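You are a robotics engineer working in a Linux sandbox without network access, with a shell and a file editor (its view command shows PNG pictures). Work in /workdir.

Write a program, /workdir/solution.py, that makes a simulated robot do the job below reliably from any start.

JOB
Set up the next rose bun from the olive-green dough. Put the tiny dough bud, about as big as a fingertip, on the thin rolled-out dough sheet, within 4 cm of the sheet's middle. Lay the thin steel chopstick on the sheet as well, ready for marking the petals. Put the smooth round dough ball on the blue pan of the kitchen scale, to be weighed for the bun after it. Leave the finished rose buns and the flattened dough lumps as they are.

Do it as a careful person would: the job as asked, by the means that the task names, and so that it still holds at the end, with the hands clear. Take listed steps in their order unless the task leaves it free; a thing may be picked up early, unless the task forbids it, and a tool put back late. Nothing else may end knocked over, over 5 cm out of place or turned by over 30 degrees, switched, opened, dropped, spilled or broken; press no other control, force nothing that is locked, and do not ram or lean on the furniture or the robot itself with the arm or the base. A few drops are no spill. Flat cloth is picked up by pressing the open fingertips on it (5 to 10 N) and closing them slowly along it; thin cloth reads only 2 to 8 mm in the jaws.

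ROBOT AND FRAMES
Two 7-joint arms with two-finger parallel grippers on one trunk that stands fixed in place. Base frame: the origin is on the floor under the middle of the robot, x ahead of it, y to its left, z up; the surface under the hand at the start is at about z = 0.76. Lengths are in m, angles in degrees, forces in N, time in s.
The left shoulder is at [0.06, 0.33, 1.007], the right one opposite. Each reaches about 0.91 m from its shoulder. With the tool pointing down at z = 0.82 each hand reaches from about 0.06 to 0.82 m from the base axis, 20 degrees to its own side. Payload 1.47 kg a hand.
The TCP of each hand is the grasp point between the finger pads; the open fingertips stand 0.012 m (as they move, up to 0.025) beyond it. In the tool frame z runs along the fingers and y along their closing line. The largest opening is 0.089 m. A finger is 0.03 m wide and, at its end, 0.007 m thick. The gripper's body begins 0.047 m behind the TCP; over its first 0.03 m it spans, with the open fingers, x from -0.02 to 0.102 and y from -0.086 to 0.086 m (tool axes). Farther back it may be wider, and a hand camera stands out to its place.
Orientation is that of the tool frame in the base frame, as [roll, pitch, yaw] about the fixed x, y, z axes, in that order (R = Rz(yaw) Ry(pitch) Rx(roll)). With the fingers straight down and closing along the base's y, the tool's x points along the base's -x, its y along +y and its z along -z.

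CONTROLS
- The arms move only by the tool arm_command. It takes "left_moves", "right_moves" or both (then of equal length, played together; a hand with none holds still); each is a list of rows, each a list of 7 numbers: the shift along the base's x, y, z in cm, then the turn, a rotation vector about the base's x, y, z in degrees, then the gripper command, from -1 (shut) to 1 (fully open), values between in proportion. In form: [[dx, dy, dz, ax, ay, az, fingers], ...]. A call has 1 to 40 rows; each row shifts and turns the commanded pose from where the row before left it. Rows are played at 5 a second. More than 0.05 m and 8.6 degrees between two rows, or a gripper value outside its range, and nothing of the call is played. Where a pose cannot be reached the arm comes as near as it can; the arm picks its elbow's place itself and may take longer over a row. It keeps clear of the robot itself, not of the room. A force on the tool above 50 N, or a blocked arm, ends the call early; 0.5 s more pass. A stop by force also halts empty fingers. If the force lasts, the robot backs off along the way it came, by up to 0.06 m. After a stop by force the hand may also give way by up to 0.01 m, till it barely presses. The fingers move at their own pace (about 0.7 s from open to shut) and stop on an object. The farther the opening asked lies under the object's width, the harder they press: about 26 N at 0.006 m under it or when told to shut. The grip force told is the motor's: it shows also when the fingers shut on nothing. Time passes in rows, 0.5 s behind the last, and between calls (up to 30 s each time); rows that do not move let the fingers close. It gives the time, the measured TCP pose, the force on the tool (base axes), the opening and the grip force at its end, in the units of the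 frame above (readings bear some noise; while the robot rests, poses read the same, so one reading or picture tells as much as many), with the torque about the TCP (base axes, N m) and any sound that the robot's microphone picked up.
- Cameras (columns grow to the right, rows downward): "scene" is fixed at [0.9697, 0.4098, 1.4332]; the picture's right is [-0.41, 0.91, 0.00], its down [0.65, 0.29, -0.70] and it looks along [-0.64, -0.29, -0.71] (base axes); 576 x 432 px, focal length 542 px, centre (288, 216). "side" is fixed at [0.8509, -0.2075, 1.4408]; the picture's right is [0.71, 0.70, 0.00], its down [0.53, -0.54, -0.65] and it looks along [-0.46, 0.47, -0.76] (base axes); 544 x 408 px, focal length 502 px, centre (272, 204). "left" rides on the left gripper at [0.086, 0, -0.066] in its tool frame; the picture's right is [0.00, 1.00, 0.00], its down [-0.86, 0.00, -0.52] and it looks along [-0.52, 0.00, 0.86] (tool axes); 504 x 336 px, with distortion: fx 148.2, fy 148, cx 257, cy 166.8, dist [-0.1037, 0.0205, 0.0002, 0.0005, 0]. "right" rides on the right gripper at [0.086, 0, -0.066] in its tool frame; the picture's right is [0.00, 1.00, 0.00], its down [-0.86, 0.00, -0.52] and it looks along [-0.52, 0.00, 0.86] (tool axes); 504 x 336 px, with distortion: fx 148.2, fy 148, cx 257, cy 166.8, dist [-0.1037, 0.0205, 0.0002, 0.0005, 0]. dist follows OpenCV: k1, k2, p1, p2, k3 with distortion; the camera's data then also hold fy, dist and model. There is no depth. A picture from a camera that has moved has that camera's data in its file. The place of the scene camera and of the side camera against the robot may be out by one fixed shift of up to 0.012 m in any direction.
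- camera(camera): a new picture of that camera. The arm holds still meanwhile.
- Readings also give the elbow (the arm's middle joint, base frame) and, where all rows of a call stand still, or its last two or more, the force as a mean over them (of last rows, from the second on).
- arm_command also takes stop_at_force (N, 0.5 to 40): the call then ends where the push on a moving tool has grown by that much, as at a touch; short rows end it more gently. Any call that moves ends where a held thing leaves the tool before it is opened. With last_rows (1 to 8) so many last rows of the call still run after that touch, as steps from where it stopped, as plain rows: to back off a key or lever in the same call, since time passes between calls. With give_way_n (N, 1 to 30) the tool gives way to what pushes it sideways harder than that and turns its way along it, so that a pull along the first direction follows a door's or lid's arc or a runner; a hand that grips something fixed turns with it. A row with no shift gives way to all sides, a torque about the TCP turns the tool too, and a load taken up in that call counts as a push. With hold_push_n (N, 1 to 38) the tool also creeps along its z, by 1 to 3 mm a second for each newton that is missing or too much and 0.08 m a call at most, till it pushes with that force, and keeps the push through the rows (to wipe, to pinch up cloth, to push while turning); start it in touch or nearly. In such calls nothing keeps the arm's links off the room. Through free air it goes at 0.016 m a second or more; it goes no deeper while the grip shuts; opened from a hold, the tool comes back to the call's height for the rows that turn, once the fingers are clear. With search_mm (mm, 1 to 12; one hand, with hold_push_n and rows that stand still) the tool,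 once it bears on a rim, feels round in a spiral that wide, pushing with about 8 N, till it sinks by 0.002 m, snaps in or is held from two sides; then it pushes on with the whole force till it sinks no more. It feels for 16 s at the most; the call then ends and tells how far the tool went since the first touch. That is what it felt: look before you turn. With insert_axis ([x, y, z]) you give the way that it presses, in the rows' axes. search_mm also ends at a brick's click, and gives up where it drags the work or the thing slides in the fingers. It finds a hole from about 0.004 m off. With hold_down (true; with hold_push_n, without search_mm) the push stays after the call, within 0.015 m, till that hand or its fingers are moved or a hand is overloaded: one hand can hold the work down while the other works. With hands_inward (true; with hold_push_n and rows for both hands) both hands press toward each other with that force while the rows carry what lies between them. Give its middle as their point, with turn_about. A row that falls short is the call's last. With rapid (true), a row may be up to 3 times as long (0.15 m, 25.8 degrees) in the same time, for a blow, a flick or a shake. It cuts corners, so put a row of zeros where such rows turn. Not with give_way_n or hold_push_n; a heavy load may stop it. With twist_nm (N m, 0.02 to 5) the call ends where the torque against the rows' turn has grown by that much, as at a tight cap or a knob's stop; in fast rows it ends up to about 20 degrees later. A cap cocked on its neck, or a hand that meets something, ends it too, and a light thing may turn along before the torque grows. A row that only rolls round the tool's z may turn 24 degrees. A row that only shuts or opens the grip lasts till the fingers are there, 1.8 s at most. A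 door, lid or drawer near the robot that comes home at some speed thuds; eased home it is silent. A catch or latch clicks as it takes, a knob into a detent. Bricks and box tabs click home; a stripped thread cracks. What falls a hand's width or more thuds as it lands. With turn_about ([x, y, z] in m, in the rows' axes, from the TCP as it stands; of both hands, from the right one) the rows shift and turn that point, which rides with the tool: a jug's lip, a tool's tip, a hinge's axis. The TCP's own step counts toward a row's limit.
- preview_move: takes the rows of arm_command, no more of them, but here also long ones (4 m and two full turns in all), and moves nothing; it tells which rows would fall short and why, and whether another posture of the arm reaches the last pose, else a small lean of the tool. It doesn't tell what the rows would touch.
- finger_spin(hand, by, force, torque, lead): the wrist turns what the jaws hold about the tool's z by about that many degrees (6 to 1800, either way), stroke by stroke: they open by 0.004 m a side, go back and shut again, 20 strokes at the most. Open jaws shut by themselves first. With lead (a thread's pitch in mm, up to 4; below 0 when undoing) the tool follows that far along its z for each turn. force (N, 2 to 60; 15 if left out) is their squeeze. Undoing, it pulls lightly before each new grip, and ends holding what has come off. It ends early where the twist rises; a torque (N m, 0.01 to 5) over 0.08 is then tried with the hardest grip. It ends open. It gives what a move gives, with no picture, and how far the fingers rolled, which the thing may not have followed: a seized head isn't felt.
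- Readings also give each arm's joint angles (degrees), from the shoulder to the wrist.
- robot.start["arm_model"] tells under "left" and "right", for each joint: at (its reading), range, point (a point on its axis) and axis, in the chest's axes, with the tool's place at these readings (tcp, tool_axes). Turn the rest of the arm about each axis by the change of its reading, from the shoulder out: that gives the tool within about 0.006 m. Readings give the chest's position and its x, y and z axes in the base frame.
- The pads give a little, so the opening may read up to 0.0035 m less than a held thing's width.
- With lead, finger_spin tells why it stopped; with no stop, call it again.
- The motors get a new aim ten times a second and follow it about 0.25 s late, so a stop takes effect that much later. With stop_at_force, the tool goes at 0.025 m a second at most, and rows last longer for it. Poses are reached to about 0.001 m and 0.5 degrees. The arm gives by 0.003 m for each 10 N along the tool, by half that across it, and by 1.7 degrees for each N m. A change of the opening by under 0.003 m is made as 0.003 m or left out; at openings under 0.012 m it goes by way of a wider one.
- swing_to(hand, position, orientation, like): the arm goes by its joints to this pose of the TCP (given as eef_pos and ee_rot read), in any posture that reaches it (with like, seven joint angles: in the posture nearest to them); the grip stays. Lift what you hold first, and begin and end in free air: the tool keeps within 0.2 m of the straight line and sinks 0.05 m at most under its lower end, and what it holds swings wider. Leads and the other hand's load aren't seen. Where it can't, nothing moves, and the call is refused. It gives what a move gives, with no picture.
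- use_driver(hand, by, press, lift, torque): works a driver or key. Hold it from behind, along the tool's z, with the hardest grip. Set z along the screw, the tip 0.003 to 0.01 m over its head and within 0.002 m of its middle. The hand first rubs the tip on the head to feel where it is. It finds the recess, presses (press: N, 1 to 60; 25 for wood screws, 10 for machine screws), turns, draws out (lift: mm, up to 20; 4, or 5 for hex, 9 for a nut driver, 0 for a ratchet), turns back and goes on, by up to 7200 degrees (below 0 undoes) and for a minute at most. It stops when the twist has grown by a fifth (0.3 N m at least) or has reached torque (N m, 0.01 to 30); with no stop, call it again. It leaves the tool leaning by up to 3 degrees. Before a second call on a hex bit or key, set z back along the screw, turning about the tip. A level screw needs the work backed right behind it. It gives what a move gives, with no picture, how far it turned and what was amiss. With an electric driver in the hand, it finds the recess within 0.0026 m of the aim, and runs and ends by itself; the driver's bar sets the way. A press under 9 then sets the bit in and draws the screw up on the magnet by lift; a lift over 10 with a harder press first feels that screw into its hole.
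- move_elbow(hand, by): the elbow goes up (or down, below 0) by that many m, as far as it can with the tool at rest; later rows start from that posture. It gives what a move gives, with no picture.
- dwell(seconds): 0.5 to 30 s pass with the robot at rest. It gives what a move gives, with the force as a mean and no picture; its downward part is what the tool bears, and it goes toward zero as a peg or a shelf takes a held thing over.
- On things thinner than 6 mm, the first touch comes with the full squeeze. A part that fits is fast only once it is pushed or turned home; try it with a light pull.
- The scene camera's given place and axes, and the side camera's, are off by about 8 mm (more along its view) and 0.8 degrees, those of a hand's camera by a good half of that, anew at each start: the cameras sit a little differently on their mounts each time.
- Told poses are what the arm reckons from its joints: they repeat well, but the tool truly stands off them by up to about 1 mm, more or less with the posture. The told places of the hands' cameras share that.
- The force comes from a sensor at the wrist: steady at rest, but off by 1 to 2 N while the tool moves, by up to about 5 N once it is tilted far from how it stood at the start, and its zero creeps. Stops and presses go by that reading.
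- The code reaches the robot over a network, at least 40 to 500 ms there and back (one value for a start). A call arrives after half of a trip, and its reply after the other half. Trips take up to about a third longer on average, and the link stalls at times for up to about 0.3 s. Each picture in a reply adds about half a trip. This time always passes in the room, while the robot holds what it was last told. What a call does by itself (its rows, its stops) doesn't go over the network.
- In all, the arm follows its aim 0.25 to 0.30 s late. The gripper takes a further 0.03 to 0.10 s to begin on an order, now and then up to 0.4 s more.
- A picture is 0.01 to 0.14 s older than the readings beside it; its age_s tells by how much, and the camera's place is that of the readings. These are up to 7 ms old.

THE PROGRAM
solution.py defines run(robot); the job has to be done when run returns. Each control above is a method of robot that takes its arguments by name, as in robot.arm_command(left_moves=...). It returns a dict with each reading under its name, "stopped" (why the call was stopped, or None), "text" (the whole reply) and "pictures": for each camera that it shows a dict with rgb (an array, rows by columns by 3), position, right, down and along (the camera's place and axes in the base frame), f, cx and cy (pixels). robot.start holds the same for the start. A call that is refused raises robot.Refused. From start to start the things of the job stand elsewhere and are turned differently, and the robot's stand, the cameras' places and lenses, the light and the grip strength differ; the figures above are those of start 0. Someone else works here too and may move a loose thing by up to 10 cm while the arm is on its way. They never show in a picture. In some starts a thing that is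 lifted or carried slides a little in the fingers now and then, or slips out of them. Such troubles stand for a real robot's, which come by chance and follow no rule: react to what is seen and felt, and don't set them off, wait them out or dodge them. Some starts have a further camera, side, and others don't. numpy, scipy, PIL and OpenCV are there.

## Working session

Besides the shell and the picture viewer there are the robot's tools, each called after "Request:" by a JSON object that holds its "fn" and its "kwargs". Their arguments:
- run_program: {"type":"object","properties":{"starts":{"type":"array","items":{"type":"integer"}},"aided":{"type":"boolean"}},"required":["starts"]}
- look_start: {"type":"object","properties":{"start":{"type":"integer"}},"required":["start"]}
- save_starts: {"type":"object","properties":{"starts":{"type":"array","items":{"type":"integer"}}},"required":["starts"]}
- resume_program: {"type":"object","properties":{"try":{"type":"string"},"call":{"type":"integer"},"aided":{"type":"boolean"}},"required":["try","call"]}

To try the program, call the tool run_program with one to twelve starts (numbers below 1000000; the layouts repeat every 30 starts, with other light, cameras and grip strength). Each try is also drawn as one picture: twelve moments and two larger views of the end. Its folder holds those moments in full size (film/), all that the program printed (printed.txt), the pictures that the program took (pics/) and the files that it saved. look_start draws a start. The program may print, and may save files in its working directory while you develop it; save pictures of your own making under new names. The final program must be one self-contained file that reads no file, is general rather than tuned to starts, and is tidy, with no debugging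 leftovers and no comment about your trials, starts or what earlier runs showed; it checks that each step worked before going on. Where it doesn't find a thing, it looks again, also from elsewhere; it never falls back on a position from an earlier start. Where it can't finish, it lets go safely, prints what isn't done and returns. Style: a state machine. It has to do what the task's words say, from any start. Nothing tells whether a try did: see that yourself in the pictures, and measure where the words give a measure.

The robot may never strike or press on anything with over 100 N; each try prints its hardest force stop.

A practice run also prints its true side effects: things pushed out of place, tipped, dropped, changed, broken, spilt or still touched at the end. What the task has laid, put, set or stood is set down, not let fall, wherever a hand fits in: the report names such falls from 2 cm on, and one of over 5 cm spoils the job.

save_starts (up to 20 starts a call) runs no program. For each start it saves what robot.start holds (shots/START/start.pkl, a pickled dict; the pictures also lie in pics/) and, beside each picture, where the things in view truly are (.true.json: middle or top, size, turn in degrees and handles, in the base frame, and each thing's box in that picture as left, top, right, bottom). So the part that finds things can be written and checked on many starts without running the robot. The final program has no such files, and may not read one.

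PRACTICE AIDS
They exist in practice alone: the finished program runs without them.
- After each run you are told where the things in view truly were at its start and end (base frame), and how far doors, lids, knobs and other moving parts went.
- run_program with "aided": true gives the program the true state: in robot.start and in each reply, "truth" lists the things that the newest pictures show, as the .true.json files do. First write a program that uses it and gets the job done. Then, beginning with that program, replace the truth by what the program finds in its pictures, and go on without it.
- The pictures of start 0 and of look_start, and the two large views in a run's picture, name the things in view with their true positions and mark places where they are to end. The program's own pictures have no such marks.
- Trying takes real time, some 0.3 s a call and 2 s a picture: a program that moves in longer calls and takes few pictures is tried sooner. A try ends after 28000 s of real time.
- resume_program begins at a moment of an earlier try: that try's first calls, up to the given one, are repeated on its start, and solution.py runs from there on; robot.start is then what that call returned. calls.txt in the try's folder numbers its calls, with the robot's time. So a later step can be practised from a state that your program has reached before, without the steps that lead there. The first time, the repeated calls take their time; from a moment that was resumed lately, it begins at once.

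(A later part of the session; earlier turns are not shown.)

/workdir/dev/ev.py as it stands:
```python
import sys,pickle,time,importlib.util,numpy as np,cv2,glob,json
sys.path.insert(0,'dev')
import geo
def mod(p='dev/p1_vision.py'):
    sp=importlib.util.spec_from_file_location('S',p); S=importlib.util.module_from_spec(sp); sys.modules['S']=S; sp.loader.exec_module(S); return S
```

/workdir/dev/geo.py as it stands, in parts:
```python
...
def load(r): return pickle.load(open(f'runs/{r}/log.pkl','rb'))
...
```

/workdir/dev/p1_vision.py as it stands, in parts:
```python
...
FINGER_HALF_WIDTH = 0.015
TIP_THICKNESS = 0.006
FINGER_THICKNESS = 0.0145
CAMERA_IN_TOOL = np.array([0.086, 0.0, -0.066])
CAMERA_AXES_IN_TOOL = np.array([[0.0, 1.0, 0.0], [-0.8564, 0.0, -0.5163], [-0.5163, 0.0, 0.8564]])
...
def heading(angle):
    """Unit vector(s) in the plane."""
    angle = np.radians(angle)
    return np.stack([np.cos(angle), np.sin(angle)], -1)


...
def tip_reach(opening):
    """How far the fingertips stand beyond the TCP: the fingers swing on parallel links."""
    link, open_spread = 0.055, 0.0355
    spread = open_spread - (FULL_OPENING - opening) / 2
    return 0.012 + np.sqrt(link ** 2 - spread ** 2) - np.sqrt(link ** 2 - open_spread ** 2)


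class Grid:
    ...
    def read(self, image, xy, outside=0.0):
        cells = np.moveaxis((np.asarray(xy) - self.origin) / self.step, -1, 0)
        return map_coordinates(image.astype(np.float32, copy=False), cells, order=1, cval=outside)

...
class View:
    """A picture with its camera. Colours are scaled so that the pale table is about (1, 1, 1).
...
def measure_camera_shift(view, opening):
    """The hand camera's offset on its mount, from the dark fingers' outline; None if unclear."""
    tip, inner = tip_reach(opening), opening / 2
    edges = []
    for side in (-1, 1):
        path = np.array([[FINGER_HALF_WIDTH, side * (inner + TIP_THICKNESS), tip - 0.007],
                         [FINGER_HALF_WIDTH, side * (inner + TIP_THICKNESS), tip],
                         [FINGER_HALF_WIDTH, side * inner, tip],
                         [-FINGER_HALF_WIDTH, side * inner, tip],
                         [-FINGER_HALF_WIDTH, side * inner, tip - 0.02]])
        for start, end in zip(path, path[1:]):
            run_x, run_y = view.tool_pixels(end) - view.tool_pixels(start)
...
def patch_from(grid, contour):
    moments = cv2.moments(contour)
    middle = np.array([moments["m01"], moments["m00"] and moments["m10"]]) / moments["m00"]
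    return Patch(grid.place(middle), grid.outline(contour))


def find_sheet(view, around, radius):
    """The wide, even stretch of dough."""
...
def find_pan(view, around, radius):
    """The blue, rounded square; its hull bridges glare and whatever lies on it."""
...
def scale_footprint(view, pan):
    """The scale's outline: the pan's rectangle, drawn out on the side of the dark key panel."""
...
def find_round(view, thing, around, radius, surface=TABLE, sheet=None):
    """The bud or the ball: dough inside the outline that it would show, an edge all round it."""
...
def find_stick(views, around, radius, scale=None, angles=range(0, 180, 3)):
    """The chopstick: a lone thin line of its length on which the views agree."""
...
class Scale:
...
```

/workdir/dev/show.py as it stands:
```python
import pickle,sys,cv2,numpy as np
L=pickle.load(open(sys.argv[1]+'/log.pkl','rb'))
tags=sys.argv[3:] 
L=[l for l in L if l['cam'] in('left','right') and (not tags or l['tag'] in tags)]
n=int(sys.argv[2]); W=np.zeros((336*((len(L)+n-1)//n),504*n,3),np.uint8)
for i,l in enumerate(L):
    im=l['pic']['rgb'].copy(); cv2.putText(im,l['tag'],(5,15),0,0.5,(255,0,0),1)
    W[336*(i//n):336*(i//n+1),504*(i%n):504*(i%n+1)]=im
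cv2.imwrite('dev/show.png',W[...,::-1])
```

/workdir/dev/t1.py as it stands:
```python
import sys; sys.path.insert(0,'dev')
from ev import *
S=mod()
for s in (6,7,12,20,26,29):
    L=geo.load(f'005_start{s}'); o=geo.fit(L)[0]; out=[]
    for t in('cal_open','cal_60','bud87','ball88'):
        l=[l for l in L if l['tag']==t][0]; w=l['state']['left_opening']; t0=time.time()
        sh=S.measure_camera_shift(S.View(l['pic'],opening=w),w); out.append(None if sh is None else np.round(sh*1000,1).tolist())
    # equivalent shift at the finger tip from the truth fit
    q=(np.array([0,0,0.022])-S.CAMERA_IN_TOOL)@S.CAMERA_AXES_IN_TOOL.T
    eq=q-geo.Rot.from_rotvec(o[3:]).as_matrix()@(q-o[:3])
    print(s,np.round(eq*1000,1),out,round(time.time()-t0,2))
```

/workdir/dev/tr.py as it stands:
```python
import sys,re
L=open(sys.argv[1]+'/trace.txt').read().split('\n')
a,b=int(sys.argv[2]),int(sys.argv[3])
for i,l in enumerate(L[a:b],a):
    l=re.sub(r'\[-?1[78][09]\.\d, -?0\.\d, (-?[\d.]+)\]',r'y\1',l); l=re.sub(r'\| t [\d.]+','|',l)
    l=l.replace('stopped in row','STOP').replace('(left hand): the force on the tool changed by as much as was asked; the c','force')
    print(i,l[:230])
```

View /workdir/dev/show.png

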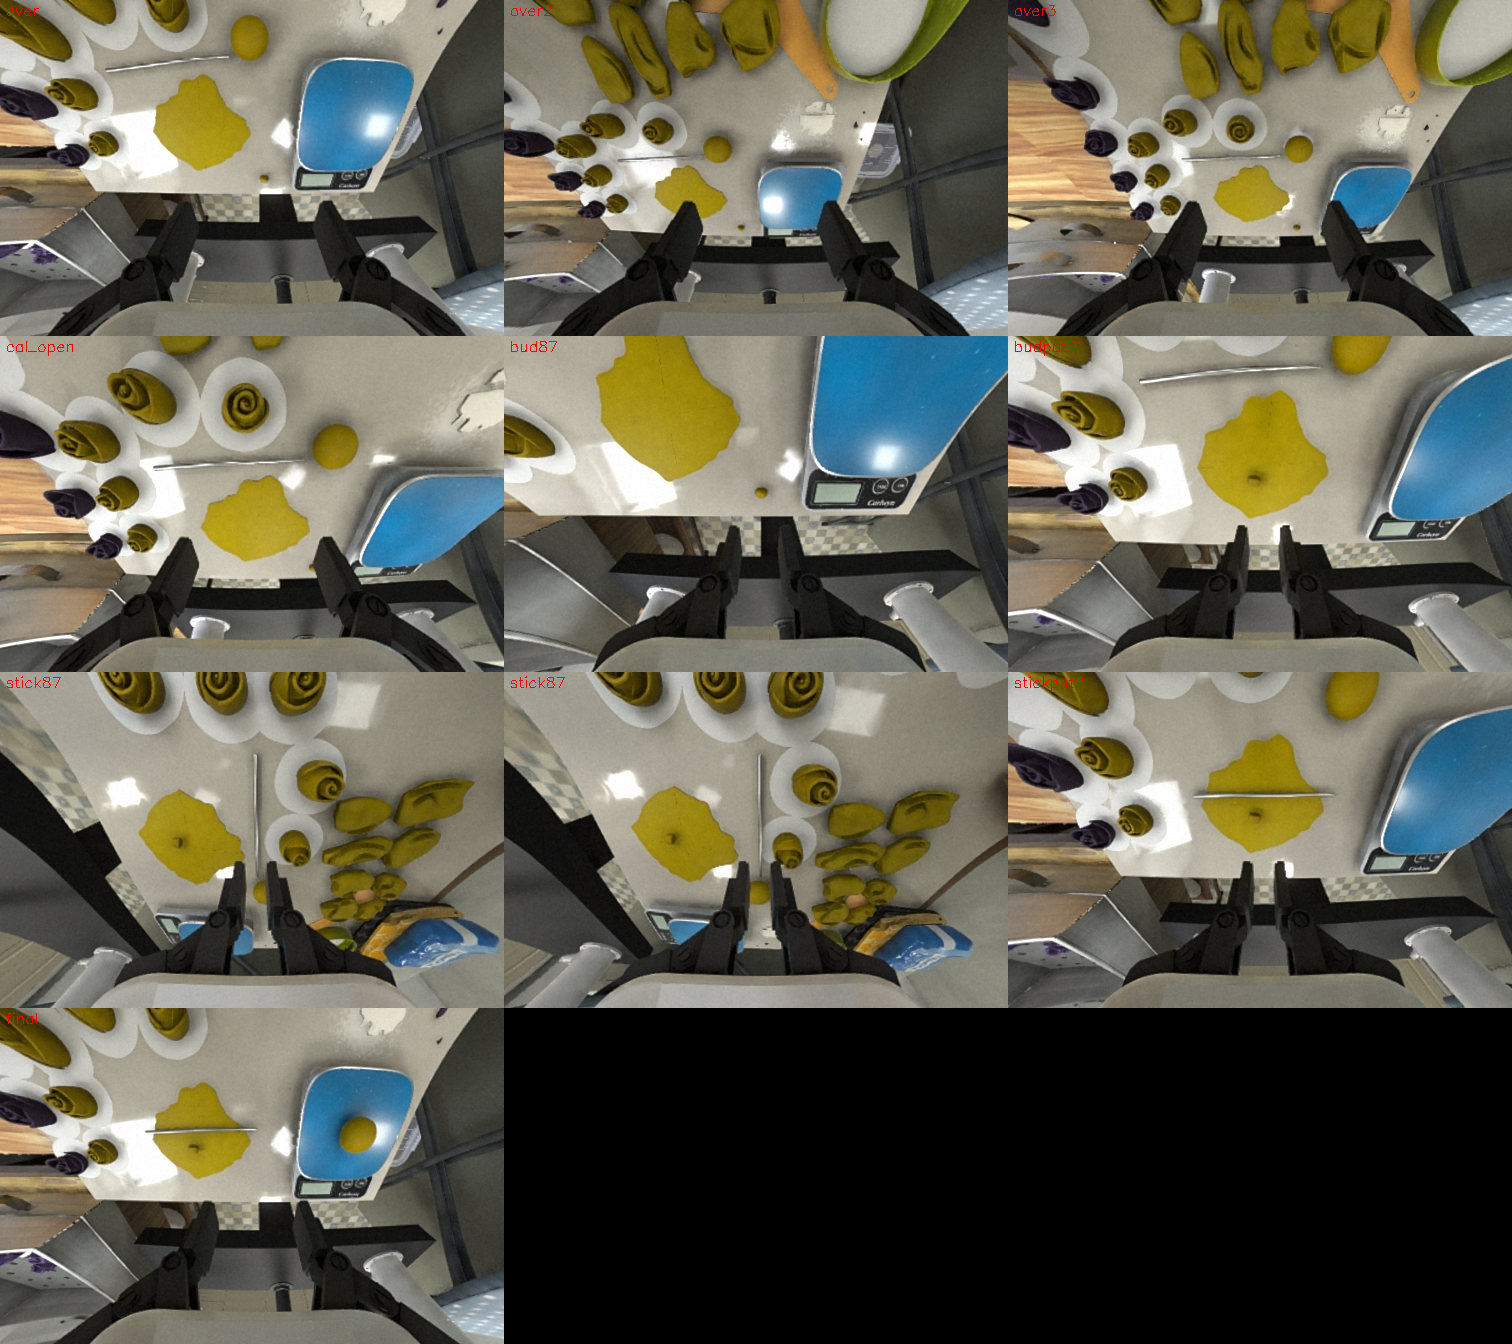

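View /workdir/start0/pics/000_scene.png

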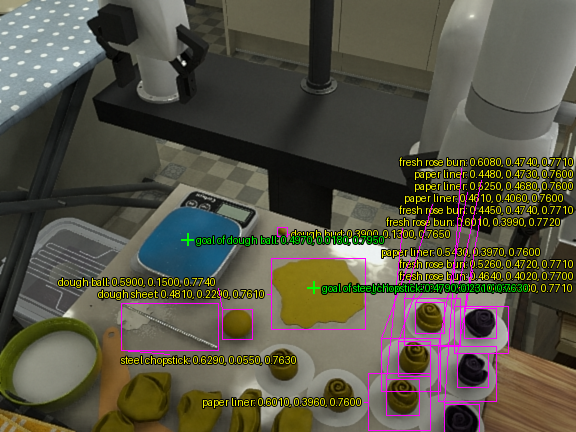

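```bash
cd /workdir && python - <<'E'
import re
s=open('dev/p1_vision.py').read()
s=s.replace("TIP_THICKNESS = 0.006\n","TIP_THICKNESS = 0.006\nTIP_ROUNDING = 0.0047\n")
s=s.replace("tip, inner = tip_reach(opening), opening / 2\n    edges","tip, inner = tip_reach(opening) - TIP_ROUNDING, opening / 2\n    edges")
s=s.replace('''np.array([moments["m01"], moments["m00"] and moments["m10"]])''','''np.array([moments["m01"], moments["m10"]])''')
open('dev/p1_vision.py','w').write(s)
E
python dev/t1.py
cat > dev/t2.py <<'E'
import sys; sys.path.insert(0,'dev')
from ev import *
S=mod()
np.set_printoptions(precision=1,suppress=True)
def err(f,t): return '   --    ' if f is None else '%4.1f,%4.1f'%tuple((f.xy-np.array(t[:2]))*1000)
for s in map(int,sys.argv[1:]):
    L=geo.load(f'005_start{s}'); l=[l for l in L if l['tag']=='cal_open'][0]; w=l['state']['left_opening']
    sh=S.measure_camera_shift(S.View(l['pic'],opening=w),w); sheet=None; scale=None
    for l in L:
        if l['cam']!='left': continue
        if any(k in l['tag'] for k in('lift','down','dover','kover','lover','put1')): continue
        T=l['truth']; v=S.View(l['pic'],sh,l['state']['left_opening']); t0=time.time()
        c=lambda n:np.array(T[n]['centre'])
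        a=S.find_sheet(v,c('dough sheet')[:2]+0.02,0.22); p=S.find_pan(v,np.array(T["scale's pan"]['top'][:2])+0.02,0.22)
        if sheet is None: sheet=a
        if scale is None and p: scale=S.Scale(p,S.scale_footprint(v,p))
        t1=time.time()
        b=S.find_round(v,S.BUD,c('dough bud')[:2]+0.02,0.13,sheet=sheet); t2=time.time()
        onpan=c('dough ball')[2]>0.79
        B=S.find_round(v,S.BALL,c('dough ball')[:2]+0.02,0.16,surface=S.PAN_TOP if onpan else S.TABLE); t3=time.time()
        k=S.find_stick([v],c('steel chopstick')[:2]+0.02,0.13,scale); t4=time.time()
        ke='    --    ' 
        if k:
            y=T['steel chopstick']['yaw']; d=k.xy-c('steel chopstick')[:2]
            ke='al%5.1f ac%5.1f an%5.1f s%.2f'%(d@S.heading(y)*1000,d@S.heading(y+90)*1000,(k.angle-y+90)%180-90,k.score)
        print(s,'%-9s'%l['tag'],'sh',err(a,c('dough sheet')),'pan',err(p,T["scale's pan"]['top']),'bud',err(b,c('dough bud')),'%.2f'%(b.score if b else 0),'ball',err(B,c('dough ball')),'%.2f'%(B.score if B else 0),'st',ke,'| %.1f %.1f %.1f %.1f'%(t1-t0,t2-t1,t3-t2,t4-t3))
E
python dev/t2.py 6 7
```

```text
6 [ 0.2  2.1 -0.6] [[0.5, 3.1, -0.8], [0.5, 2.8, 0.4], None, [0.6, 2.9, -0.1]] 0.11
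7 [ 0.6 -0.4  3.8] [[0.7, -0.1, 3.4], [0.8, -0.3, 4.1], None, [0.9, -0.1, 3.8]] 0.12
12 [0.3 2.2 4. ] [[0.4, 2.6, 3.6], [0.5, 2.4, 4.6], None, [0.5, 2.4, 4.1]] 0.12
20 [-5.1  1.8 -4.7] [[-5.4, 1.7, -4.9], [-5.6, 1.6, -4.6], None, [-5.5, 1.7, -4.6]] 0.12
26 [ 7.8  6.7 -9.9] [[8.0, 6.2, -9.1], [8.0, 6.2, -7.7], None, [7.9, 6.5, -8.0]] 0.12
29 [ 3.1  1.6 -2.1] [[2.9, 1.5, -1.9], [2.9, 1.5, -1.0], None, [2.9, 1.6, -1.0]] 0.12
6 over      sh -5.3, 1.3 pan -4.4,-1.7 bud -4.1,-0.9 0.88 ball -3.2,-1.6 0.87 st al  1.5 ac -2.7 an  0.7 s0.51 | 0.0 0.1 0.0 0.5
6 over2     sh    --     pan    --     bud -6.6,-0.2 0.75 ball -2.5,-1.6 0.89 st al  0.2 ac -2.4 an -0.7 s0.40 | 0.0 0.0 0.0 0.5
6 over3     sh -7.5, 2.5 pan    --     bud -7.8,-2.4 0.85 ball -3.4,-1.4 0.91 st al  5.2 ac -4.0 an -1.1 s0.45 | 0.0 0.1 0.0 0.5
6 cal_open  sh -6.4, 2.3 pan    --     bud 31.3,110.8 0.30 ball -2.1,-1.1 0.87 st al -2.3 ac -1.9 an  0.1 s0.36 | 0.0 0.1 0.0 0.5
6 cal_60    sh    --     pan    --     bud 78.8,88.9 0.27 ball -2.4,-1.1 0.87 st al -2.3 ac -2.2 an  0.2 s0.35 | 0.0 0.1 0.0 0.5
6 bud87     sh    --     pan    --     bud -2.8,-0.7 0.88 ball    --     0.00 st     --     | 0.0 0.1 0.0 0.5
6 bud81     sh    --     pan    --     bud -1.7,-0.7 0.90 ball    --     0.00 st     --     | 0.0 0.1 0.0 0.5
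6 budput2   sh    --     pan    --     bud -0.1,-2.2 0.74 ball    --     0.00 st     --     | 0.0 0.1 0.0 0.4
6 stick_y0  sh -6.3, 2.4 pan    --     bud -4.2, 2.2 0.86 ball -2.2,-2.2 0.90 st al -2.3 ac -1.9 an  0.3 s0.53 | 0.0 0.1 0.0 0.5
6 stick87   sh    --     pan    --     bud  0.2,-2.6 0.76 ball -0.7,-2.7 0.89 st al  6.5 ac -0.1 an  0.4 s0.45 | 0.0 0.1 0.0 0.5
6 stick82   sh    --     pan    --     bud 31.6,-60.1 0.22 ball -0.7,-2.5 0.89 st al  5.2 ac -0.2 an -0.3 s0.24 | 0.0 0.1 0.0 0.5
6 stickput2 sh    --     pan    --     bud -0.4,-1.2 0.74 ball -4.8,-0.3 0.57 st al  5.1 ac -4.7 an  2.4 s0.53 | 0.0 0.1 0.0 0.5
6 ball88    sh    --     pan    --     bud 33.6,-66.6 0.63 ball -2.3,-1.1 0.90 st al -5.0 ac -7.6 an -0.9 s0.29 | 0.0 0.0 0.0 0.5
6 ball83    sh    --     pan    --     bud 35.0,-64.3 0.62 ball -2.4,-1.1 0.90 st al  1.3 ac-10.0 an -0.4 s0.24 | 0.0 0.0 0.0 0.5
6 ballput   sh -5.6,-1.5 pan    --     bud -3.8, 3.1 0.77 ball -3.1,-0.6 0.86 st al -7.5 ac -4.8 an  0.5 s0.56 | 0.0 0.1 0.0 0.5
6 final     sh -5.6, 0.4 pan -4.7,-1.7 bud -2.4,-0.4 0.82 ball -3.3,-0.8 0.88 st al -2.5 ac -4.2 an  0.9 s0.57 | 0.0 0.1 0.0 0.5
7 over      sh -4.8, 2.9 pan -2.4,-0.6 bud -2.4,-0.7 0.88 ball -2.0, 0.3 0.86 st al -2.6 ac -2.0 an  0.9 s0.68 | 0.0 0.1 0.0 0.5
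7 over2     sh    --     pan    --     bud -4.8,-0.8 0.79 ball -1.9,-0.6 0.88 st al-12.6 ac -2.2 an  1.4 s0.58 | 0.0 0.0 0.0 0.5
7 over3     sh -5.3, 3.4 pan    --     bud -3.5,-1.5 0.85 ball -1.5,-0.2 0.91 st al -2.6 ac -2.6 an  0.1 s0.44 | 0.0 0.1 0.0 0.5
7 cal_open  sh -5.1, 2.9 pan    --     bud 83.9,100.5 0.26 ball -0.8, 0.2 0.88 st al -3.9 ac -0.7 an  0.1 s0.56 | 0.0 0.1 0.0 0.5
7 cal_60    sh    --     pan    --     bud 72.2,97.8 0.29 ball -0.8, 0.1 0.88 st al -3.9 ac -0.6 an  0.2 s0.56 | 0.0 0.1 0.0 0.5
7 bud87     sh    --     pan    --     bud -2.0,-0.3 0.89 ball    --     0.00 st     --     | 0.0 0.1 0.0 0.5
7 bud81     sh    --     pan    --     bud -1.6,-0.3 0.89 ball -113.2,22.8 0.42 st     --     | 0.0 0.1 0.0 0.5
7 budput2   sh -4.5, 3.2 pan    --     bud  4.2,-1.4 0.63 ball    --     0.00 st al -3.9 ac -1.9 an  0.3 s0.70 | 0.0 0.1 0.0 0.5
7 stick_y0  sh    --     pan    --     bud 77.9,-24.8 0.25 ball -0.6, 0.2 0.88 st al -2.7 ac -0.7 an  0.4 s0.60 | 0.0 0.1 0.0 0.5
7 stick87   sh    --     pan    --     bud -1.2,-7.1 0.66 ball 93.9,134.8 0.67 st al  1.0 ac  1.9 an  1.2 s0.55 | 0.0 0.1 0.0 0.5
7 stick82   sh    --     pan    --     bud -4.9,-3.3 0.52 ball 100.4,132.0 0.67 st al -0.2 ac  0.9 an  0.8 s0.44 | 0.0 0.1 0.0 0.5
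7 stick_y0  sh    --     pan    --     bud -11.9,-58.1 0.32 ball -0.6, 0.1 0.89 st al -2.8 ac -0.8 an  0.2 s0.63 | 0.0 0.1 0.0 0.5
7 stick87   sh    --     pan    --     bud -2.7,-7.7 0.64 ball 94.1,135.0 0.65 st al  2.2 ac  0.6 an  0.5 s0.60 | 0.0 0.1 0.0 0.5
7 stick82   sh    --     pan    --     bud -6.4,-9.3 0.54 ball 95.1,136.7 0.65 st al  2.2 ac  1.2 an  1.2 s0.50 | 0.0 0.1 0.0 0.5
7 stickput2 sh    --     pan    --     bud  4.4,-3.4 0.65 ball -2.3, 0.4 0.51 st al -1.2 ac -2.0 an  0.4 s0.70 | 0.0 0.1 0.0 0.5
7 ball88    sh    --     pan    --     bud 34.8,-64.4 0.62 ball -1.1, 0.0 0.90 st al -5.0 ac -6.6 an  0.3 s0.31 | 0.0 0.0 0.0 0.5
7 ball83    sh    --     pan    --     bud 35.6,-61.7 0.61 ball -1.8,-0.0 0.89 st al  2.5 ac -9.1 an  0.1 s0.24 | 0.0 0.0 0.0 0.5
7 ballput   sh -5.7, 3.5 pan    --     bud -4.2, 2.8 0.77 ball -1.6,-0.0 0.78 st al -8.8 ac -4.7 an  0.4 s0.72 | 0.0 0.1 0.0 0.5
7 final     sh -4.9, 3.0 pan -2.5,-0.7 bud -2.9,-1.6 0.67 ball -0.7,-0.1 0.88 st al -2.5 ac -2.9 an  1.0 s0.74 | 0.0 0.1 0.0 0.5
```

```bash
cd /workdir && python dev/t2.py 12 20 26 29 | cut -c1-130 | grep -v -e cal_60 -e over3 -e stick82 -e ball83 ; python dev/show.py runs/005_start7 3 bud81 stick_y0 ball88 ballput budput1 budlift
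```

```text
12 over      sh -4.1, 3.1 pan -3.3,-0.2 bud -2.4, 0.4 0.87 ball -1.6,-0.0 0.87 st     --     | 0.0 0.1 0.0 0.5
12 over2     sh    --     pan    --     bud -3.8, 1.4 0.57 ball -1.7, 0.4 0.87 st al  0.5 ac -0.2 an  0.1 s0.60 | 0.0 0.0 0.0 0.5
12 cal_open  sh -5.1, 3.3 pan    --     bud 37.1,97.7 0.28 ball -1.3,-0.4 0.89 st al -2.0 ac -1.0 an  0.1 s0.50 | 0.0 0.1 0.0 0.5
12 bud87     sh    --     pan    --     bud -1.9, 0.1 0.87 ball    --     0.00 st     --     | 0.0 0.1 0.0 0.5
12 bud81     sh    --     pan    --     bud -1.8,-0.4 0.89 ball    --     0.00 st     --     | 0.0 0.1 0.0 0.5
12 budput2   sh    --     pan    --     bud  0.7,-1.7 0.78 ball    --     0.00 st     --     | 0.0 0.1 0.0 0.5
12 stick_y0  sh    --     pan    --     bud -3.0,-0.2 0.54 ball -1.7, 0.4 0.87 st al  0.5 ac -0.0 an  0.2 s0.59 | 0.0 0.1 0.0 0.5
12 stick87   sh    --     pan    --     bud -8.6,-0.2 0.58 ball -0.8,-1.6 0.90 st al  5.5 ac  1.2 an  0.3 s0.59 | 0.0 0.1 0.0 0.5
12 stickput2 sh    --     pan    --     bud  0.9,-1.4 0.78 ball -123.3,37.8 0.43 st al -2.5 ac -1.4 an -0.1 s0.73 | 0.0 0.1 0.0 0.
12 ball88    sh    --     pan    --     bud 36.8,-55.8 0.44 ball -1.4,-0.0 0.89 st al -2.5 ac -4.9 an -0.1 s0.30 | 0.0 0.0 0.0 0.5
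12 ballput   sh    --     pan    --     bud -3.3, 5.0 0.87 ball -1.5, 0.5 0.85 st al-10.0 ac -3.1 an  0.1 s0.70 | 0.0 0.1 0.0 0.5
12 final     sh -4.0, 2.6 pan -3.2,-0.4 bud -1.1, 1.4 0.81 ball -1.4, 0.7 0.89 st al -2.5 ac -2.1 an  0.5 s0.71 | 0.0 0.1 0.0 0.5
20 over      sh -4.6, 2.8 pan -5.8,-0.7 bud -3.9, 0.8 0.86 ball -3.1,-1.9 0.87 st al -1.2 ac  3.1 an  1.0 s0.59 | 0.0 0.1 0.0 0.5
20 over2     sh    --     pan    --     bud    --     0.00 ball -1.7,-0.0 0.86 st al -1.3 ac  2.7 an  0.7 s0.44 | 0.0 0.0 0.0 0.5
20 cal_open  sh    --     pan    --     bud    --     0.00 ball -3.0,-0.4 0.88 st al -5.0 ac  3.5 an  1.0 s0.30 | 0.0 0.1 0.0 0.5
20 bud87     sh    --     pan    --     bud -2.4,-0.0 0.87 ball    --     0.00 st     --     | 0.0 0.1 0.0 0.5
20 bud81     sh    --     pan    --     bud -1.7,-0.5 0.88 ball    --     0.00 st     --     | 0.0 0.1 0.0 0.5
20 budput2   sh    --     pan    --     bud -1.0,-1.5 0.57 ball -5.4,-1.0 0.47 st al -5.0 ac  5.9 an -0.7 s0.34 | 0.0 0.1 0.0 0.5
20 stick_y0  sh -4.5, 4.9 pan    --     bud -2.6, 2.8 0.78 ball -0.9,-0.9 0.87 st al -1.2 ac  2.0 an  0.6 s0.64 | 0.0 0.1 0.0 0.5
20 stick87   sh    --     pan    --     bud  5.6,-2.2 0.70 ball  0.2,-1.7 0.88 st al -7.5 ac  1.5 an -2.0 s0.32 | 0.0 0.1 0.0 0.5
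20 stick_y0  sh -4.4, 4.9 pan    --     bud -2.1, 2.4 0.78 ball -0.8,-0.9 0.87 st al -3.8 ac  1.9 an  0.5 s0.60 | 0.0 0.1 0.0 0.5
20 stick87   sh    --     pan    --     bud  4.8,-2.0 0.72 ball  0.1,-1.7 0.88 st al -8.8 ac  2.0 an -2.3 s0.37 | 0.0 0.1 0.0 0.5
20 stick_y0  sh -4.2, 4.7 pan    --     bud -2.1, 2.8 0.78 ball -0.6,-1.0 0.87 st al -1.2 ac  1.5 an -0.1 s0.50 | 0.0 0.1 0.0 0.5
20 stick87   sh    --     pan    --     bud  5.6,-2.1 0.71 ball  0.3,-1.8 0.88 st al -5.0 ac  0.4 an -0.8 s0.52 | 0.0 0.1 0.0 0.5
20 stickput2 sh    --     pan    --     bud -1.0,-1.3 0.55 ball -4.8,-1.0 0.65 st al -0.0 ac  2.7 an  0.6 s0.57 | 0.0 0.1 0.0 0.5
20 ball88    sh    --     pan    --     bud 11.5,68.6 0.62 ball -2.3, 0.2 0.89 st al 11.3 ac  6.2 an -0.4 s0.30 | 0.0 0.0 0.0 0.5
20 ballput   sh -2.4, 4.2 pan    --     bud -0.7, 1.5 0.77 ball -1.9,-0.2 0.82 st al  6.2 ac  2.2 an  0.7 s0.58 | 0.0 0.1 0.0 0.5
20 final     sh -3.8, 2.7 pan -5.6,-0.7 bud -0.2,-2.3 0.59 ball -3.1,-0.4 0.88 st al -1.3 ac  2.1 an -0.2 s0.64 | 0.0 0.1 0.0 0.5
26 over      sh -2.6, 2.1 pan -1.9,-0.3 bud  0.2,-0.3 0.85 ball -0.7,-0.4 0.87 st     --     | 0.0 0.1 0.0 0.5
26 over2     sh    --     pan    --     bud 57.6,57.3 0.30 ball -0.0,-1.2 0.87 st al  3.7 ac  1.2 an  1.0 s0.54 | 0.0 0.0 0.0 0.5
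26 cal_open  sh    --     pan    --     bud 64.6,101.1 0.31 ball -0.5,-0.1 0.88 st al  5.0 ac  0.1 an  0.6 s0.54 | 0.0 0.1 0.0 0.5
26 bud87     sh    --     pan    --     bud -0.2,-0.2 0.87 ball    --     0.00 st     --     | 0.0 0.1 0.0 0.5
26 bud81     sh    --     pan    --     bud -0.2,-0.5 0.89 ball    --     0.00 st     --     | 0.0 0.1 0.0 0.5
26 budput2   sh    --     pan    --     bud  5.8,-6.4 0.52 ball    --     0.00 st     --     | 0.0 0.1 0.0 0.5
26 stick_y0  sh    --     pan    --     bud -0.7,-0.6 0.63 ball -0.1,-1.0 0.88 st al  2.5 ac  0.9 an  0.6 s0.57 | 0.0 0.1 0.0 0.5
26 stick87   sh    --     pan    --     bud  5.1,-4.3 0.67 ball -0.0,-0.8 0.90 st al -0.0 ac  1.4 an  0.7 s0.42 | 0.0 0.1 0.0 0.5
26 stickput2 sh    --     pan    --     bud  5.1,-5.9 0.52 ball -1.7,-0.3 0.64 st al -2.5 ac -1.2 an  0.1 s0.65 | 0.0 0.1 0.0 0.4
26 ball88    sh    --     pan    --     bud  2.1,-15.8 0.37 ball -0.1,-0.4 0.89 st al -2.5 ac -3.0 an -0.1 s0.23 | 0.0 0.0 0.0 0.5
26 ballput   sh -2.9, 2.3 pan    --     bud -2.0, 1.9 0.74 ball -0.4,-0.3 0.85 st al -7.5 ac -2.1 an  0.3 s0.65 | 0.0 0.1 0.0 0.5
26 final     sh -2.9, 2.2 pan -2.1,-0.3 bud -0.0,-1.3 0.61 ball -0.3, 0.6 0.87 st al -2.5 ac -1.3 an  0.8 s0.67 | 0.0 0.1 0.0 0.4
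29 over      sh -2.7, 2.4 pan -3.0, 1.1 bud -0.7, 0.9 0.83 ball -1.1,-0.2 0.88 st     --     | 0.0 0.1 0.0 0.4
29 over2     sh    --     pan    --     bud 86.2,34.3 0.23 ball -0.3,-0.1 0.86 st al  0.2 ac  0.2 an -0.5 s0.48 | 0.0 0.0 0.0 0.5
29 cal_open  sh -3.1, 3.5 pan    --     bud 70.0,100.3 0.26 ball -1.0, 0.2 0.88 st al  0.2 ac -0.6 an -0.8 s0.39 | 0.0 0.1 0.0 0.5
29 bud87     sh    --     pan    --     bud -0.7, 0.1 0.86 ball    --     0.00 st     --     | 0.0 0.1 0.0 0.4
29 bud81     sh    --     pan    --     bud -1.4, 0.1 0.89 ball    --     0.00 st     --     | 0.0 0.1 0.0 0.4
29 budput2   sh    --     pan    --     bud  1.6,-2.4 0.73 ball    --     0.00 st     --     | 0.0 0.1 0.0 0.4
29 stick_y0  sh    --     pan    --     bud -2.9, 2.7 0.78 ball -0.3,-0.1 0.87 st al  0.2 ac  1.0 an -0.7 s0.44 | 0.0 0.1 0.0 0.4
29 stick87   sh    --     pan    --     bud  3.7,-9.7 0.55 ball -1.0, 0.1 0.89 st al  2.7 ac -0.6 an -0.4 s0.44 | 0.0 0.1 0.0 0.5
29 stickput2 sh    --     pan    --     bud  1.5,-4.1 0.74 ball -2.6,-0.3 0.52 st al -2.5 ac -1.2 an -0.5 s0.67 | 0.0 0.1 0.0 0.4
29 ball88    sh    --     pan    --     bud 27.6,-55.8 0.53 ball -0.5, 0.1 0.88 st al -2.5 ac -3.1 an  0.3 s0.21 | 0.0 0.0 0.0 0.4
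29 ballput   sh    --     pan    --     bud -3.6, 6.1 0.71 ball -1.2, 1.1 0.85 st al-10.0 ac -2.2 an -0.1 s0.58 | 0.0 0.1 0.0 0.5
29 final     sh -2.7, 1.7 pan -2.9, 1.0 bud  0.3, 0.2 0.79 ball -1.5, 1.7 0.87 st al  0.0 ac -1.3 an  0.1 s0.67 | 0.0 0.1 0.0 0.5
```

View /workdir/dev/show.png

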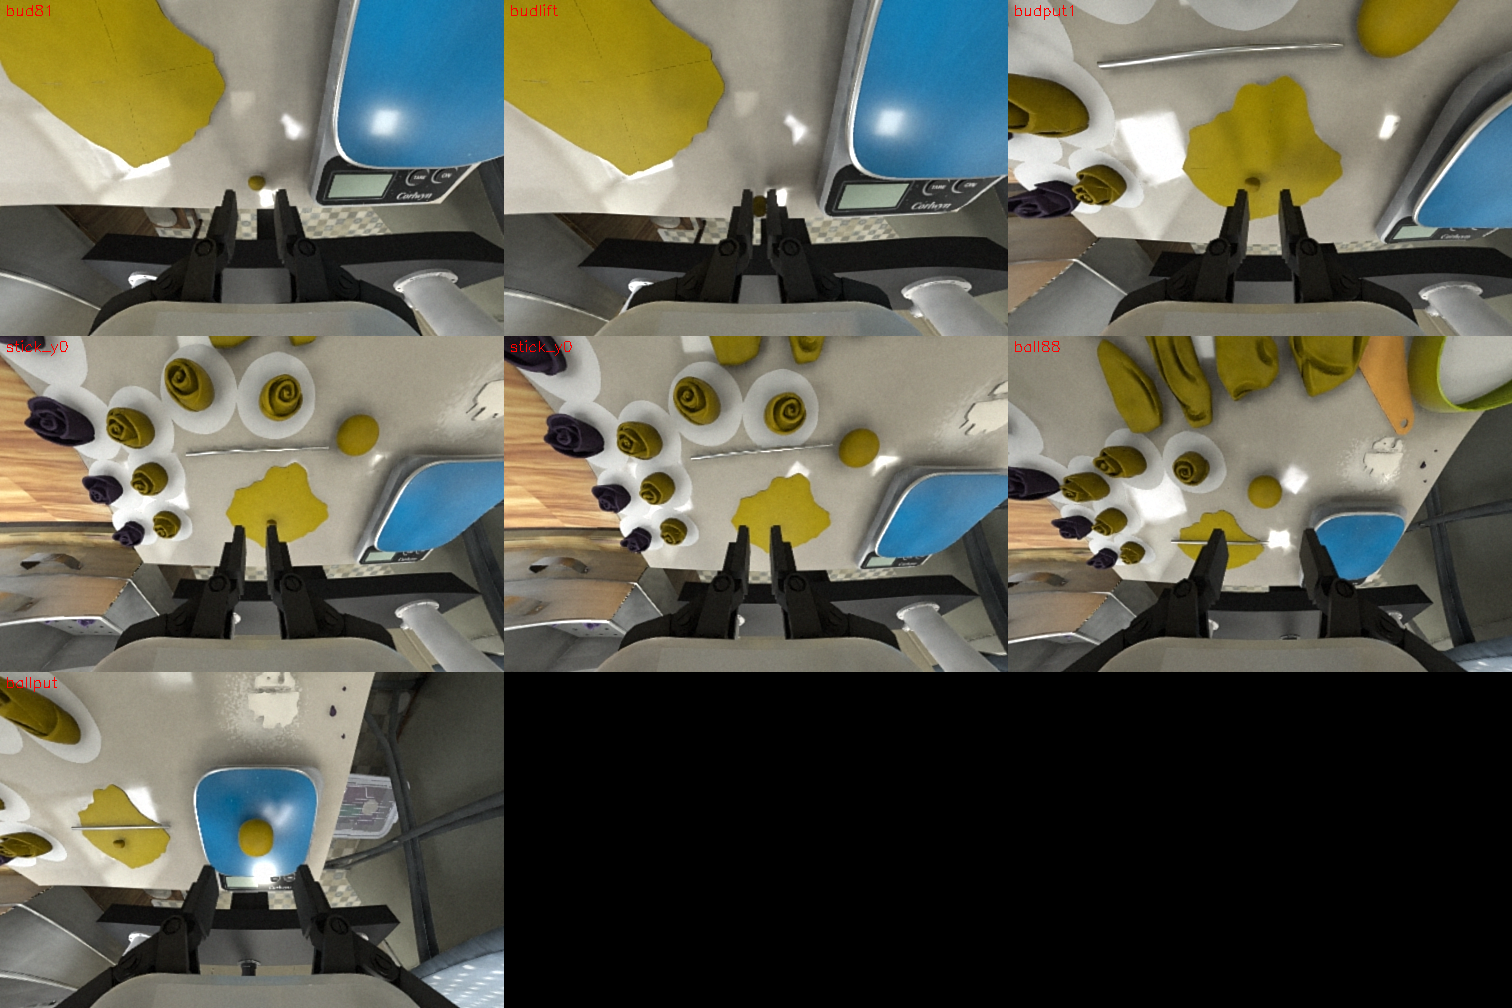

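```bash
cd /workdir && for s in 6 20 26; do grep -n -e "grip 0.01[258]" -e "grip 0.04" -e "grip 0.038" -e "grip 0.0 " -A0 runs/005_start$s/trace.txt | sed -e 's/| t.*F/F/' -e 's/ j .*//' | head -14; echo; done; python - <<'E'
import json
for t in json.load(open('shots/0/pics/000_scene.true.json'))['things']:
    if t['name'] not in('paper liner',): print(t['name'],t.get('centre',t.get('top')),t.get('size'),t.get('yaw'))
E
```

```text
30:grip 0.018 F [0.4, -0.2, 0.1] w 0.0181 g 0.0
31:grip 0.015 F [0.8, -0.1, 0.2] w 0.0149 g 0.1
32:grip 0.012 F [0.7, -0.2, 0.2] w 0.0111 g 0.2
--
41:grip 0.015 F [0.4, -0.3, 0.2] w 0.0149 g 0.1
42:grip 0.018 F [0.5, -0.4, 0.3] w 0.0181 g 0.0
--
61:grip 0.0 F [0.5, -0.4, 0.3] w 0.0057 g 24.7
--
85:grip 0.047 F [0.8, 0.0, 0.4] w 0.0473 g 0.0
86:grip 0.044 F [0.7, 0.0, 0.7] w 0.044 g 0.0
87:grip 0.041 F [0.7, -0.1, 0.5] w 0.0413 g 0.1
88:grip 0.038 F [0.6, -0.1, 0.8] w 0.0375 g 0.2

30:grip 0.018 F [0.3, 0.1, 0.3] w 0.018 g 0.0
31:grip 0.015 F [0.3, 0.3, 0.2] w 0.0148 g 0.1
32:grip 0.012 F [0.3, 0.2, 0.3] w 0.0113 g 0.5
--
41:grip 0.015 F [0.0, 0.4, 0.2] w 0.0148 g 0.1
42:grip 0.018 F [0.0, 0.4, 0.2] w 0.018 g 0.1
--
60:grip 0.0 F [0.3, 0.5, 3.5] w 0.0 g 22.1
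--
77:grip 0.0 F [0.0, 0.0, 3.8] w 0.0 g 22.4
--
93:grip 0.0 F [0.1, 0.1, 0.3] w 0.0043 g 26.1
--
117:grip 0.047 F [0.1, 0.3, 0.1] w 0.0476 g 0.1

30:grip 0.018 F [0.2, -0.1, -0.3] w 0.0181 g 0.1
31:grip 0.015 F [0.2, 0.1, -0.2] w 0.0148 g 0.0
32:grip 0.012 F [0.3, 0.0, -0.5] w 0.0118 g 0.7
--
41:grip 0.015 F [0.2, -0.1, -0.2] w 0.0148 g 0.0
42:grip 0.018 F [0.3, 0.0, -0.1] w 0.0181 g 0.1
--
61:grip 0.0 F [0.3, 0.3, -0.2] w 0.0056 g 27.2
--
85:grip 0.047 F [0.2, 0.0, -0.3] w 0.0477 g 0.0
86:grip 0.044 F [-0.1, 0.1, -0.4] w 0.0444 g 0.1
87:grip 0.041 F [0.0, 0.0, 0.0] w 0.0389 g 1.1
88:grip 0.038 F [0.0, 0.1, 0.0] w 0.0389 g 0.4

dough bud [0.39, 0.13, 0.765] None None
dough sheet [0.481, 0.229, 0.761] None None
steel chopstick [0.629, 0.055, 0.763] [0.171, 0.006, 0.006] -92.0
dough ball [0.59, 0.15, 0.774] None None
scale's pan [0.497, 0.018, 0.795] [0.124, 0.132] -88.0
fresh rose bun [0.54, 0.398, 0.771] None None
fresh rose bun [0.464, 0.402, 0.77] None None
fresh rose bun [0.526, 0.472, 0.771] None None
fresh rose bun [0.601, 0.399, 0.772] None None
fresh rose bun [0.445, 0.474, 0.771] None None
fresh rose bun [0.608, 0.474, 0.771] None None
```

```bash
cd /workdir && python dev/tr.py runs/005_start26 8 75 | cut -c1-170
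```

```text
8 [0.28, 0.1, 0.785] every row is in reach ['stopped', 'text', 'every row is in reach', 'truth', 'pictures']
9 [0.33, -0.1, 0.785] every row is in reach ['stopped', 'text', 'every row is in reach', 'truth', 'pictures']
10 move [0.509  0.0925 0.92  ] | [0.5093, 0.0921, 0.9195] y-0.1 F [-0.1, 0.1, 0.0] w 0.0888 g 0.1 j [27, 10, 1, 113, 0, 57, 28]  
11 pic over
12 move [0.649  0.0325 0.92  ] | [0.6483, 0.0323, 0.9198] y-0.1 F [-0.1, 0.0, 0.5] w 0.0888 g 0.0 j [26, 42, 1, 65, -1, 73, 27]  
13 pic over2
14 move [0.649  0.1525 0.92  ] | [0.6484, 0.1526, 0.9198] y-0.1 F [-0.2, -0.1, 0.0] w 0.0888 g 0.0 j [17, 31, 0, 83, 0, 67, 16]  
15 pic over3
16 move [0.581 0.178 0.86 ] | [0.5803, 0.1783, 0.8606] y-0.1 F [-0.1, 0.0, -0.4] w 0.0888 g 0.2 j [17, 20, 0, 109, 0, 51, 16]  
17 pic cal_open
18 grip 0.06 | [0.5804, 0.1782, 0.8605] y-0.1 F [-0.1, 0.3, 0.0] w 0.0599 g 0.0 j [17, 20, 0, 108, 0, 51, 16]  
19 pic cal_60
20 grip 0.03 | [0.5804, 0.1782, 0.8605] y-0.1 F [0.1, 0.3, -0.3] w 0.03 g 0.0 j [17, 20, 0, 108, 0, 51, 16]  
21 grip 0.03 | [0.5804, 0.1782, 0.8605] y-0.1 F [-0.2, 0.1, -0.1] w 0.03 g 0.0 j [17, 20, 0, 108, 0, 51, 16]  
22 move [0.44 0.08 0.87] | [0.4399, 0.0804, 0.8707] y-0.1 F [0.0, -0.2, -0.3] w 0.03 g 0.1 j [27, 5, 6, 128, -1, 47, 34]  
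23 pic bud87
24 move [0.44  0.08  0.815] | [0.4396, 0.0803, 0.8152] y-0.1 F [-0.1, -0.2, -0.3] w 0.03 g 0.0 j [27, 11, 6, 131, -2, 38, 35]  
25 pic bud81
26 move [0.44  0.08  0.791] | [0.4402, 0.08, 0.7917] y-0.1 F [0.0, -0.3, -0.2] w 0.03 g 0.1 j [27, 14, 6, 132, -3, 34, 35]  
27 move [0.44 0.08 0.78] | [0.4399, 0.0802, 0.7844] y-0.1 F [0.1, -0.2, -0.1] w 0.03 g 0.0 j [27, 15, 6, 132, -3, 33, 35] STOP 6 force 
28 move [0.44   0.08   0.7859] | [0.4398, 0.0801, 0.7858] y-0.1 F [0.1, 0.0, -0.2] w 0.03 g 0.0 j [27, 15, 6, 132, -3, 33, 35]  
29 grip 0.018 | [0.4398, 0.0801, 0.7857] y-0.1 F [0.2, -0.1, -0.3] w 0.0181 g 0.1 j [27, 15, 6, 132, -3, 33, 35]  
30 grip 0.015 | [0.4398, 0.0801, 0.7857] y-0.1 F [0.2, 0.1, -0.2] w 0.0148 g 0.0 j [27, 15, 6, 132, -3, 33, 35]  
31 grip 0.012 | [0.4398, 0.0801, 0.7857] y-0.1 F [0.3, 0.0, -0.5] w 0.0118 g 0.7 j [27, 15, 6, 132, -3, 33, 35]  
32    TRUTH dough bud [0.441, 0.08, 0.766] -> [0.44, 0.08, 0.782] None
33 move [0.44   0.08   0.8014] | [0.4398, 0.08, 0.8017] y-0.1 F [0.0, 0.3, -0.6] w 0.0118 g 0.2 j [27, 13, 6, 132, -2, 36, 35]  
34 pic budlift
35    TRUTH dough bud [0.44, 0.08, 0.782] -> [0.518, 0.179, 0.781] None
36 move [0.517  0.178  0.8014] | [0.517, 0.1787, 0.8012] y-0.1 F [0.1, -0.1, -0.4] w 0.0118 g 0.1 j [17, 17, 2, 126, -1, 38, 19]  
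37 pic budover
38    TRUTH dough bud [0.518, 0.179, 0.781] -> [0.517, 0.179, 0.768] None
39 move [0.517  0.178  0.7879] | [0.5167, 0.1785, 0.7882] y-0.1 F [0.0, 0.0, -0.4] w 0.0118 g 0.7 j [17, 19, 2, 126, -1, 36, 19]  
40 grip 0.015 | [0.5167, 0.1784, 0.7882] y-0.1 F [0.2, -0.1, -0.2] w 0.0148 g 0.0 j [17, 19, 2, 126, -1, 36, 19]  
41 grip 0.018 | [0.5167, 0.1784, 0.7882] y-0.1 F [0.3, 0.0, -0.1] w 0.0181 g 0.1 j [17, 19, 2, 126, -1, 36, 19]  
42 grip 0.024 | [0.5167, 0.1785, 0.7882] y-0.1 F [0.2, 0.1, -0.4] w 0.0241 g 0.0 j [17, 19, 2, 126, -1, 36, 19]  
43    TRUTH dough bud [0.516, 0.174, 0.768] -> [0.503, 0.167, 0.768] None
44 move [0.517  0.178  0.8179] | [0.5167, 0.1782, 0.8186] y-0.1 F [0.0, -0.2, -0.6] w 0.0241 g 0.1 j [17, 15, 2, 125, -1, 40, 19]  
45 pic budput1
46 move [0.497  0.178  0.8679] | [0.4966, 0.1783, 0.8684] y-0.1 F [0.4, -0.1, -0.2] w 0.0241 g 0.1 j [17, 6, 2, 127, 0, 47, 19]  
47 pic budput2
48 bud {'name': 'dough bud', 'centre': [0.503, 0.167, 0.768], 'corners': [[0.511, 0.165, 0.769], [0.508, 0.173, 0.772], [0.496, 0.168, 0.766], [0.5, 0.16, 0.771]], 'top_z
49 grip 0.016 | [0.4966, 0.1783, 0.8683] y-0.1 F [0.4, -0.3, -0.2] w 0.0159 g 0.0 j [17, 6, 2, 127, 0, 47, 19]  
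50 move [0.643 0.048 0.88 ] | [0.6429, 0.0478, 0.8804] y-0.1 F [0.4, 0.1, -0.1] w 0.0159 g 0.1 j [23, 40, 4, 75, -3, 66, 27]  
51 pic stick_y0
52 move [0.693 0.048 0.87 ] | [0.6935, 0.0478, 0.8702] y90.0 F [0.5, 0.0, -0.2] w 0.0159 g 0.1 j [30, 54, -12, 52, 10, 74, 110]  
53 pic stick87
54 move [0.693 0.048 0.825] | [0.6933, 0.0484, 0.8251] y90.0 F [0.0, -0.2, -0.6] w 0.0159 g 0.2 j [30, 56, -12, 57, 10, 68, 110]  
55 pic stick82
56 move [0.693 0.048 0.791] | [0.6935, 0.0479, 0.7911] y90.0 F [0.3, 0.0, -0.3] w 0.0159 g 0.1 j [30, 58, -11, 58, 11, 65, 109]  
57 move [0.693 0.048 0.78 ] | [0.6935, 0.0479, 0.7848] y90.0 F [0.1, 0.1, 0.5] w 0.0159 g 0.1 j [30, 59, -11, 58, 11, 64, 109] STOP 6 force 
58 move [0.693  0.048  0.7855] | [0.6937, 0.0483, 0.7859] y90.0 F [0.2, 0.1, -0.4] w 0.0159 g 0.0 j [30, 59, -11, 58, 11, 64, 109]  
59 pic stickdown
60 grip 0.0 | [0.6937, 0.0483, 0.7858] y90.0 F [0.3, 0.3, -0.2] w 0.0056 g 27.2 j [30, 59, -11, 58, 11, 64, 109]  
61    TRUTH steel chopstick [0.694, 0.048, 0.763] -> [0.694, 0.048, 0.807] -90.0
62 move [0.693  0.048  0.8298] | [0.6934, 0.048, 0.8299] y90.0 F [0.3, 0.0, -0.1] w 0.0056 g 27.1 j [30, 56, -12, 56, 10, 69, 110]  
63 pic sticklift
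64 {'name': 'steel chopstick', 'centre': [0.694, 0.048, 0.807], 'size': [0.171, 0.006, 0.006], 'yaw': -90.0, 'tilt': 8, 'foot_top_z': [0.804, 0.811]}
65    TRUTH steel chopstick [0.694, 0.048, 0.807] -> [0.54, 0.178, 0.807] -90.0
66 move [0.539  0.178  0.8298] | [0.5393, 0.178, 0.8296] y90.0 F [0.1, 0.0, -0.7] w 0.0056 g 26.8 j [33, 18, -16, 120, 7, 44, 103]  
67 pic stickover
68 {'name': 'steel chopstick', 'centre': [0.54, 0.178, 0.807], 'size': [0.171, 0.006, 0.006], 'yaw': -90.0, 'tilt': 10, 'foot_top_z': [0.803, 0.81]}
69    TRUTH steel chopstick [0.54, 0.178, 0.807] -> [0.54, 0.178, 0.772] -90.0
70 move [0.539  0.178  0.7948] | [0.5395, 0.1783, 0.7949] y90.0 F [0.0, 0.3, -0.3] w 0.0056 g 26.5 j [32, 22, -15, 120, 9, 39, 101]  
71    TRUTH steel chopstick [0.54, 0.178, 0.772] -> [0.54, 0.178, 0.765] -90.0
72 move [0.539  0.178  0.7848] | [0.5397, 0.1781, 0.788] y90.0 F [0.0, -0.2, 0.5] w 0.0056 g 27.2 j [32, 23, -15, 120, 9, 38, 101] STOP 6 force 
73 grip 0.016 | [0.5397, 0.1781, 0.788] y90.0 F [0.0, 0.0, -0.3] w 0.0159 g 0.1 j [32, 23, -15, 120, 9, 38, 101]  
74 move [0.539 0.178 0.818] | [0.5394, 0.1781, 0.8178] y90.0 F [0.1, 0.2, -0.2] w 0.0159 g 0.2 j [33, 19, -16, 120, 7, 42, 102]  
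```

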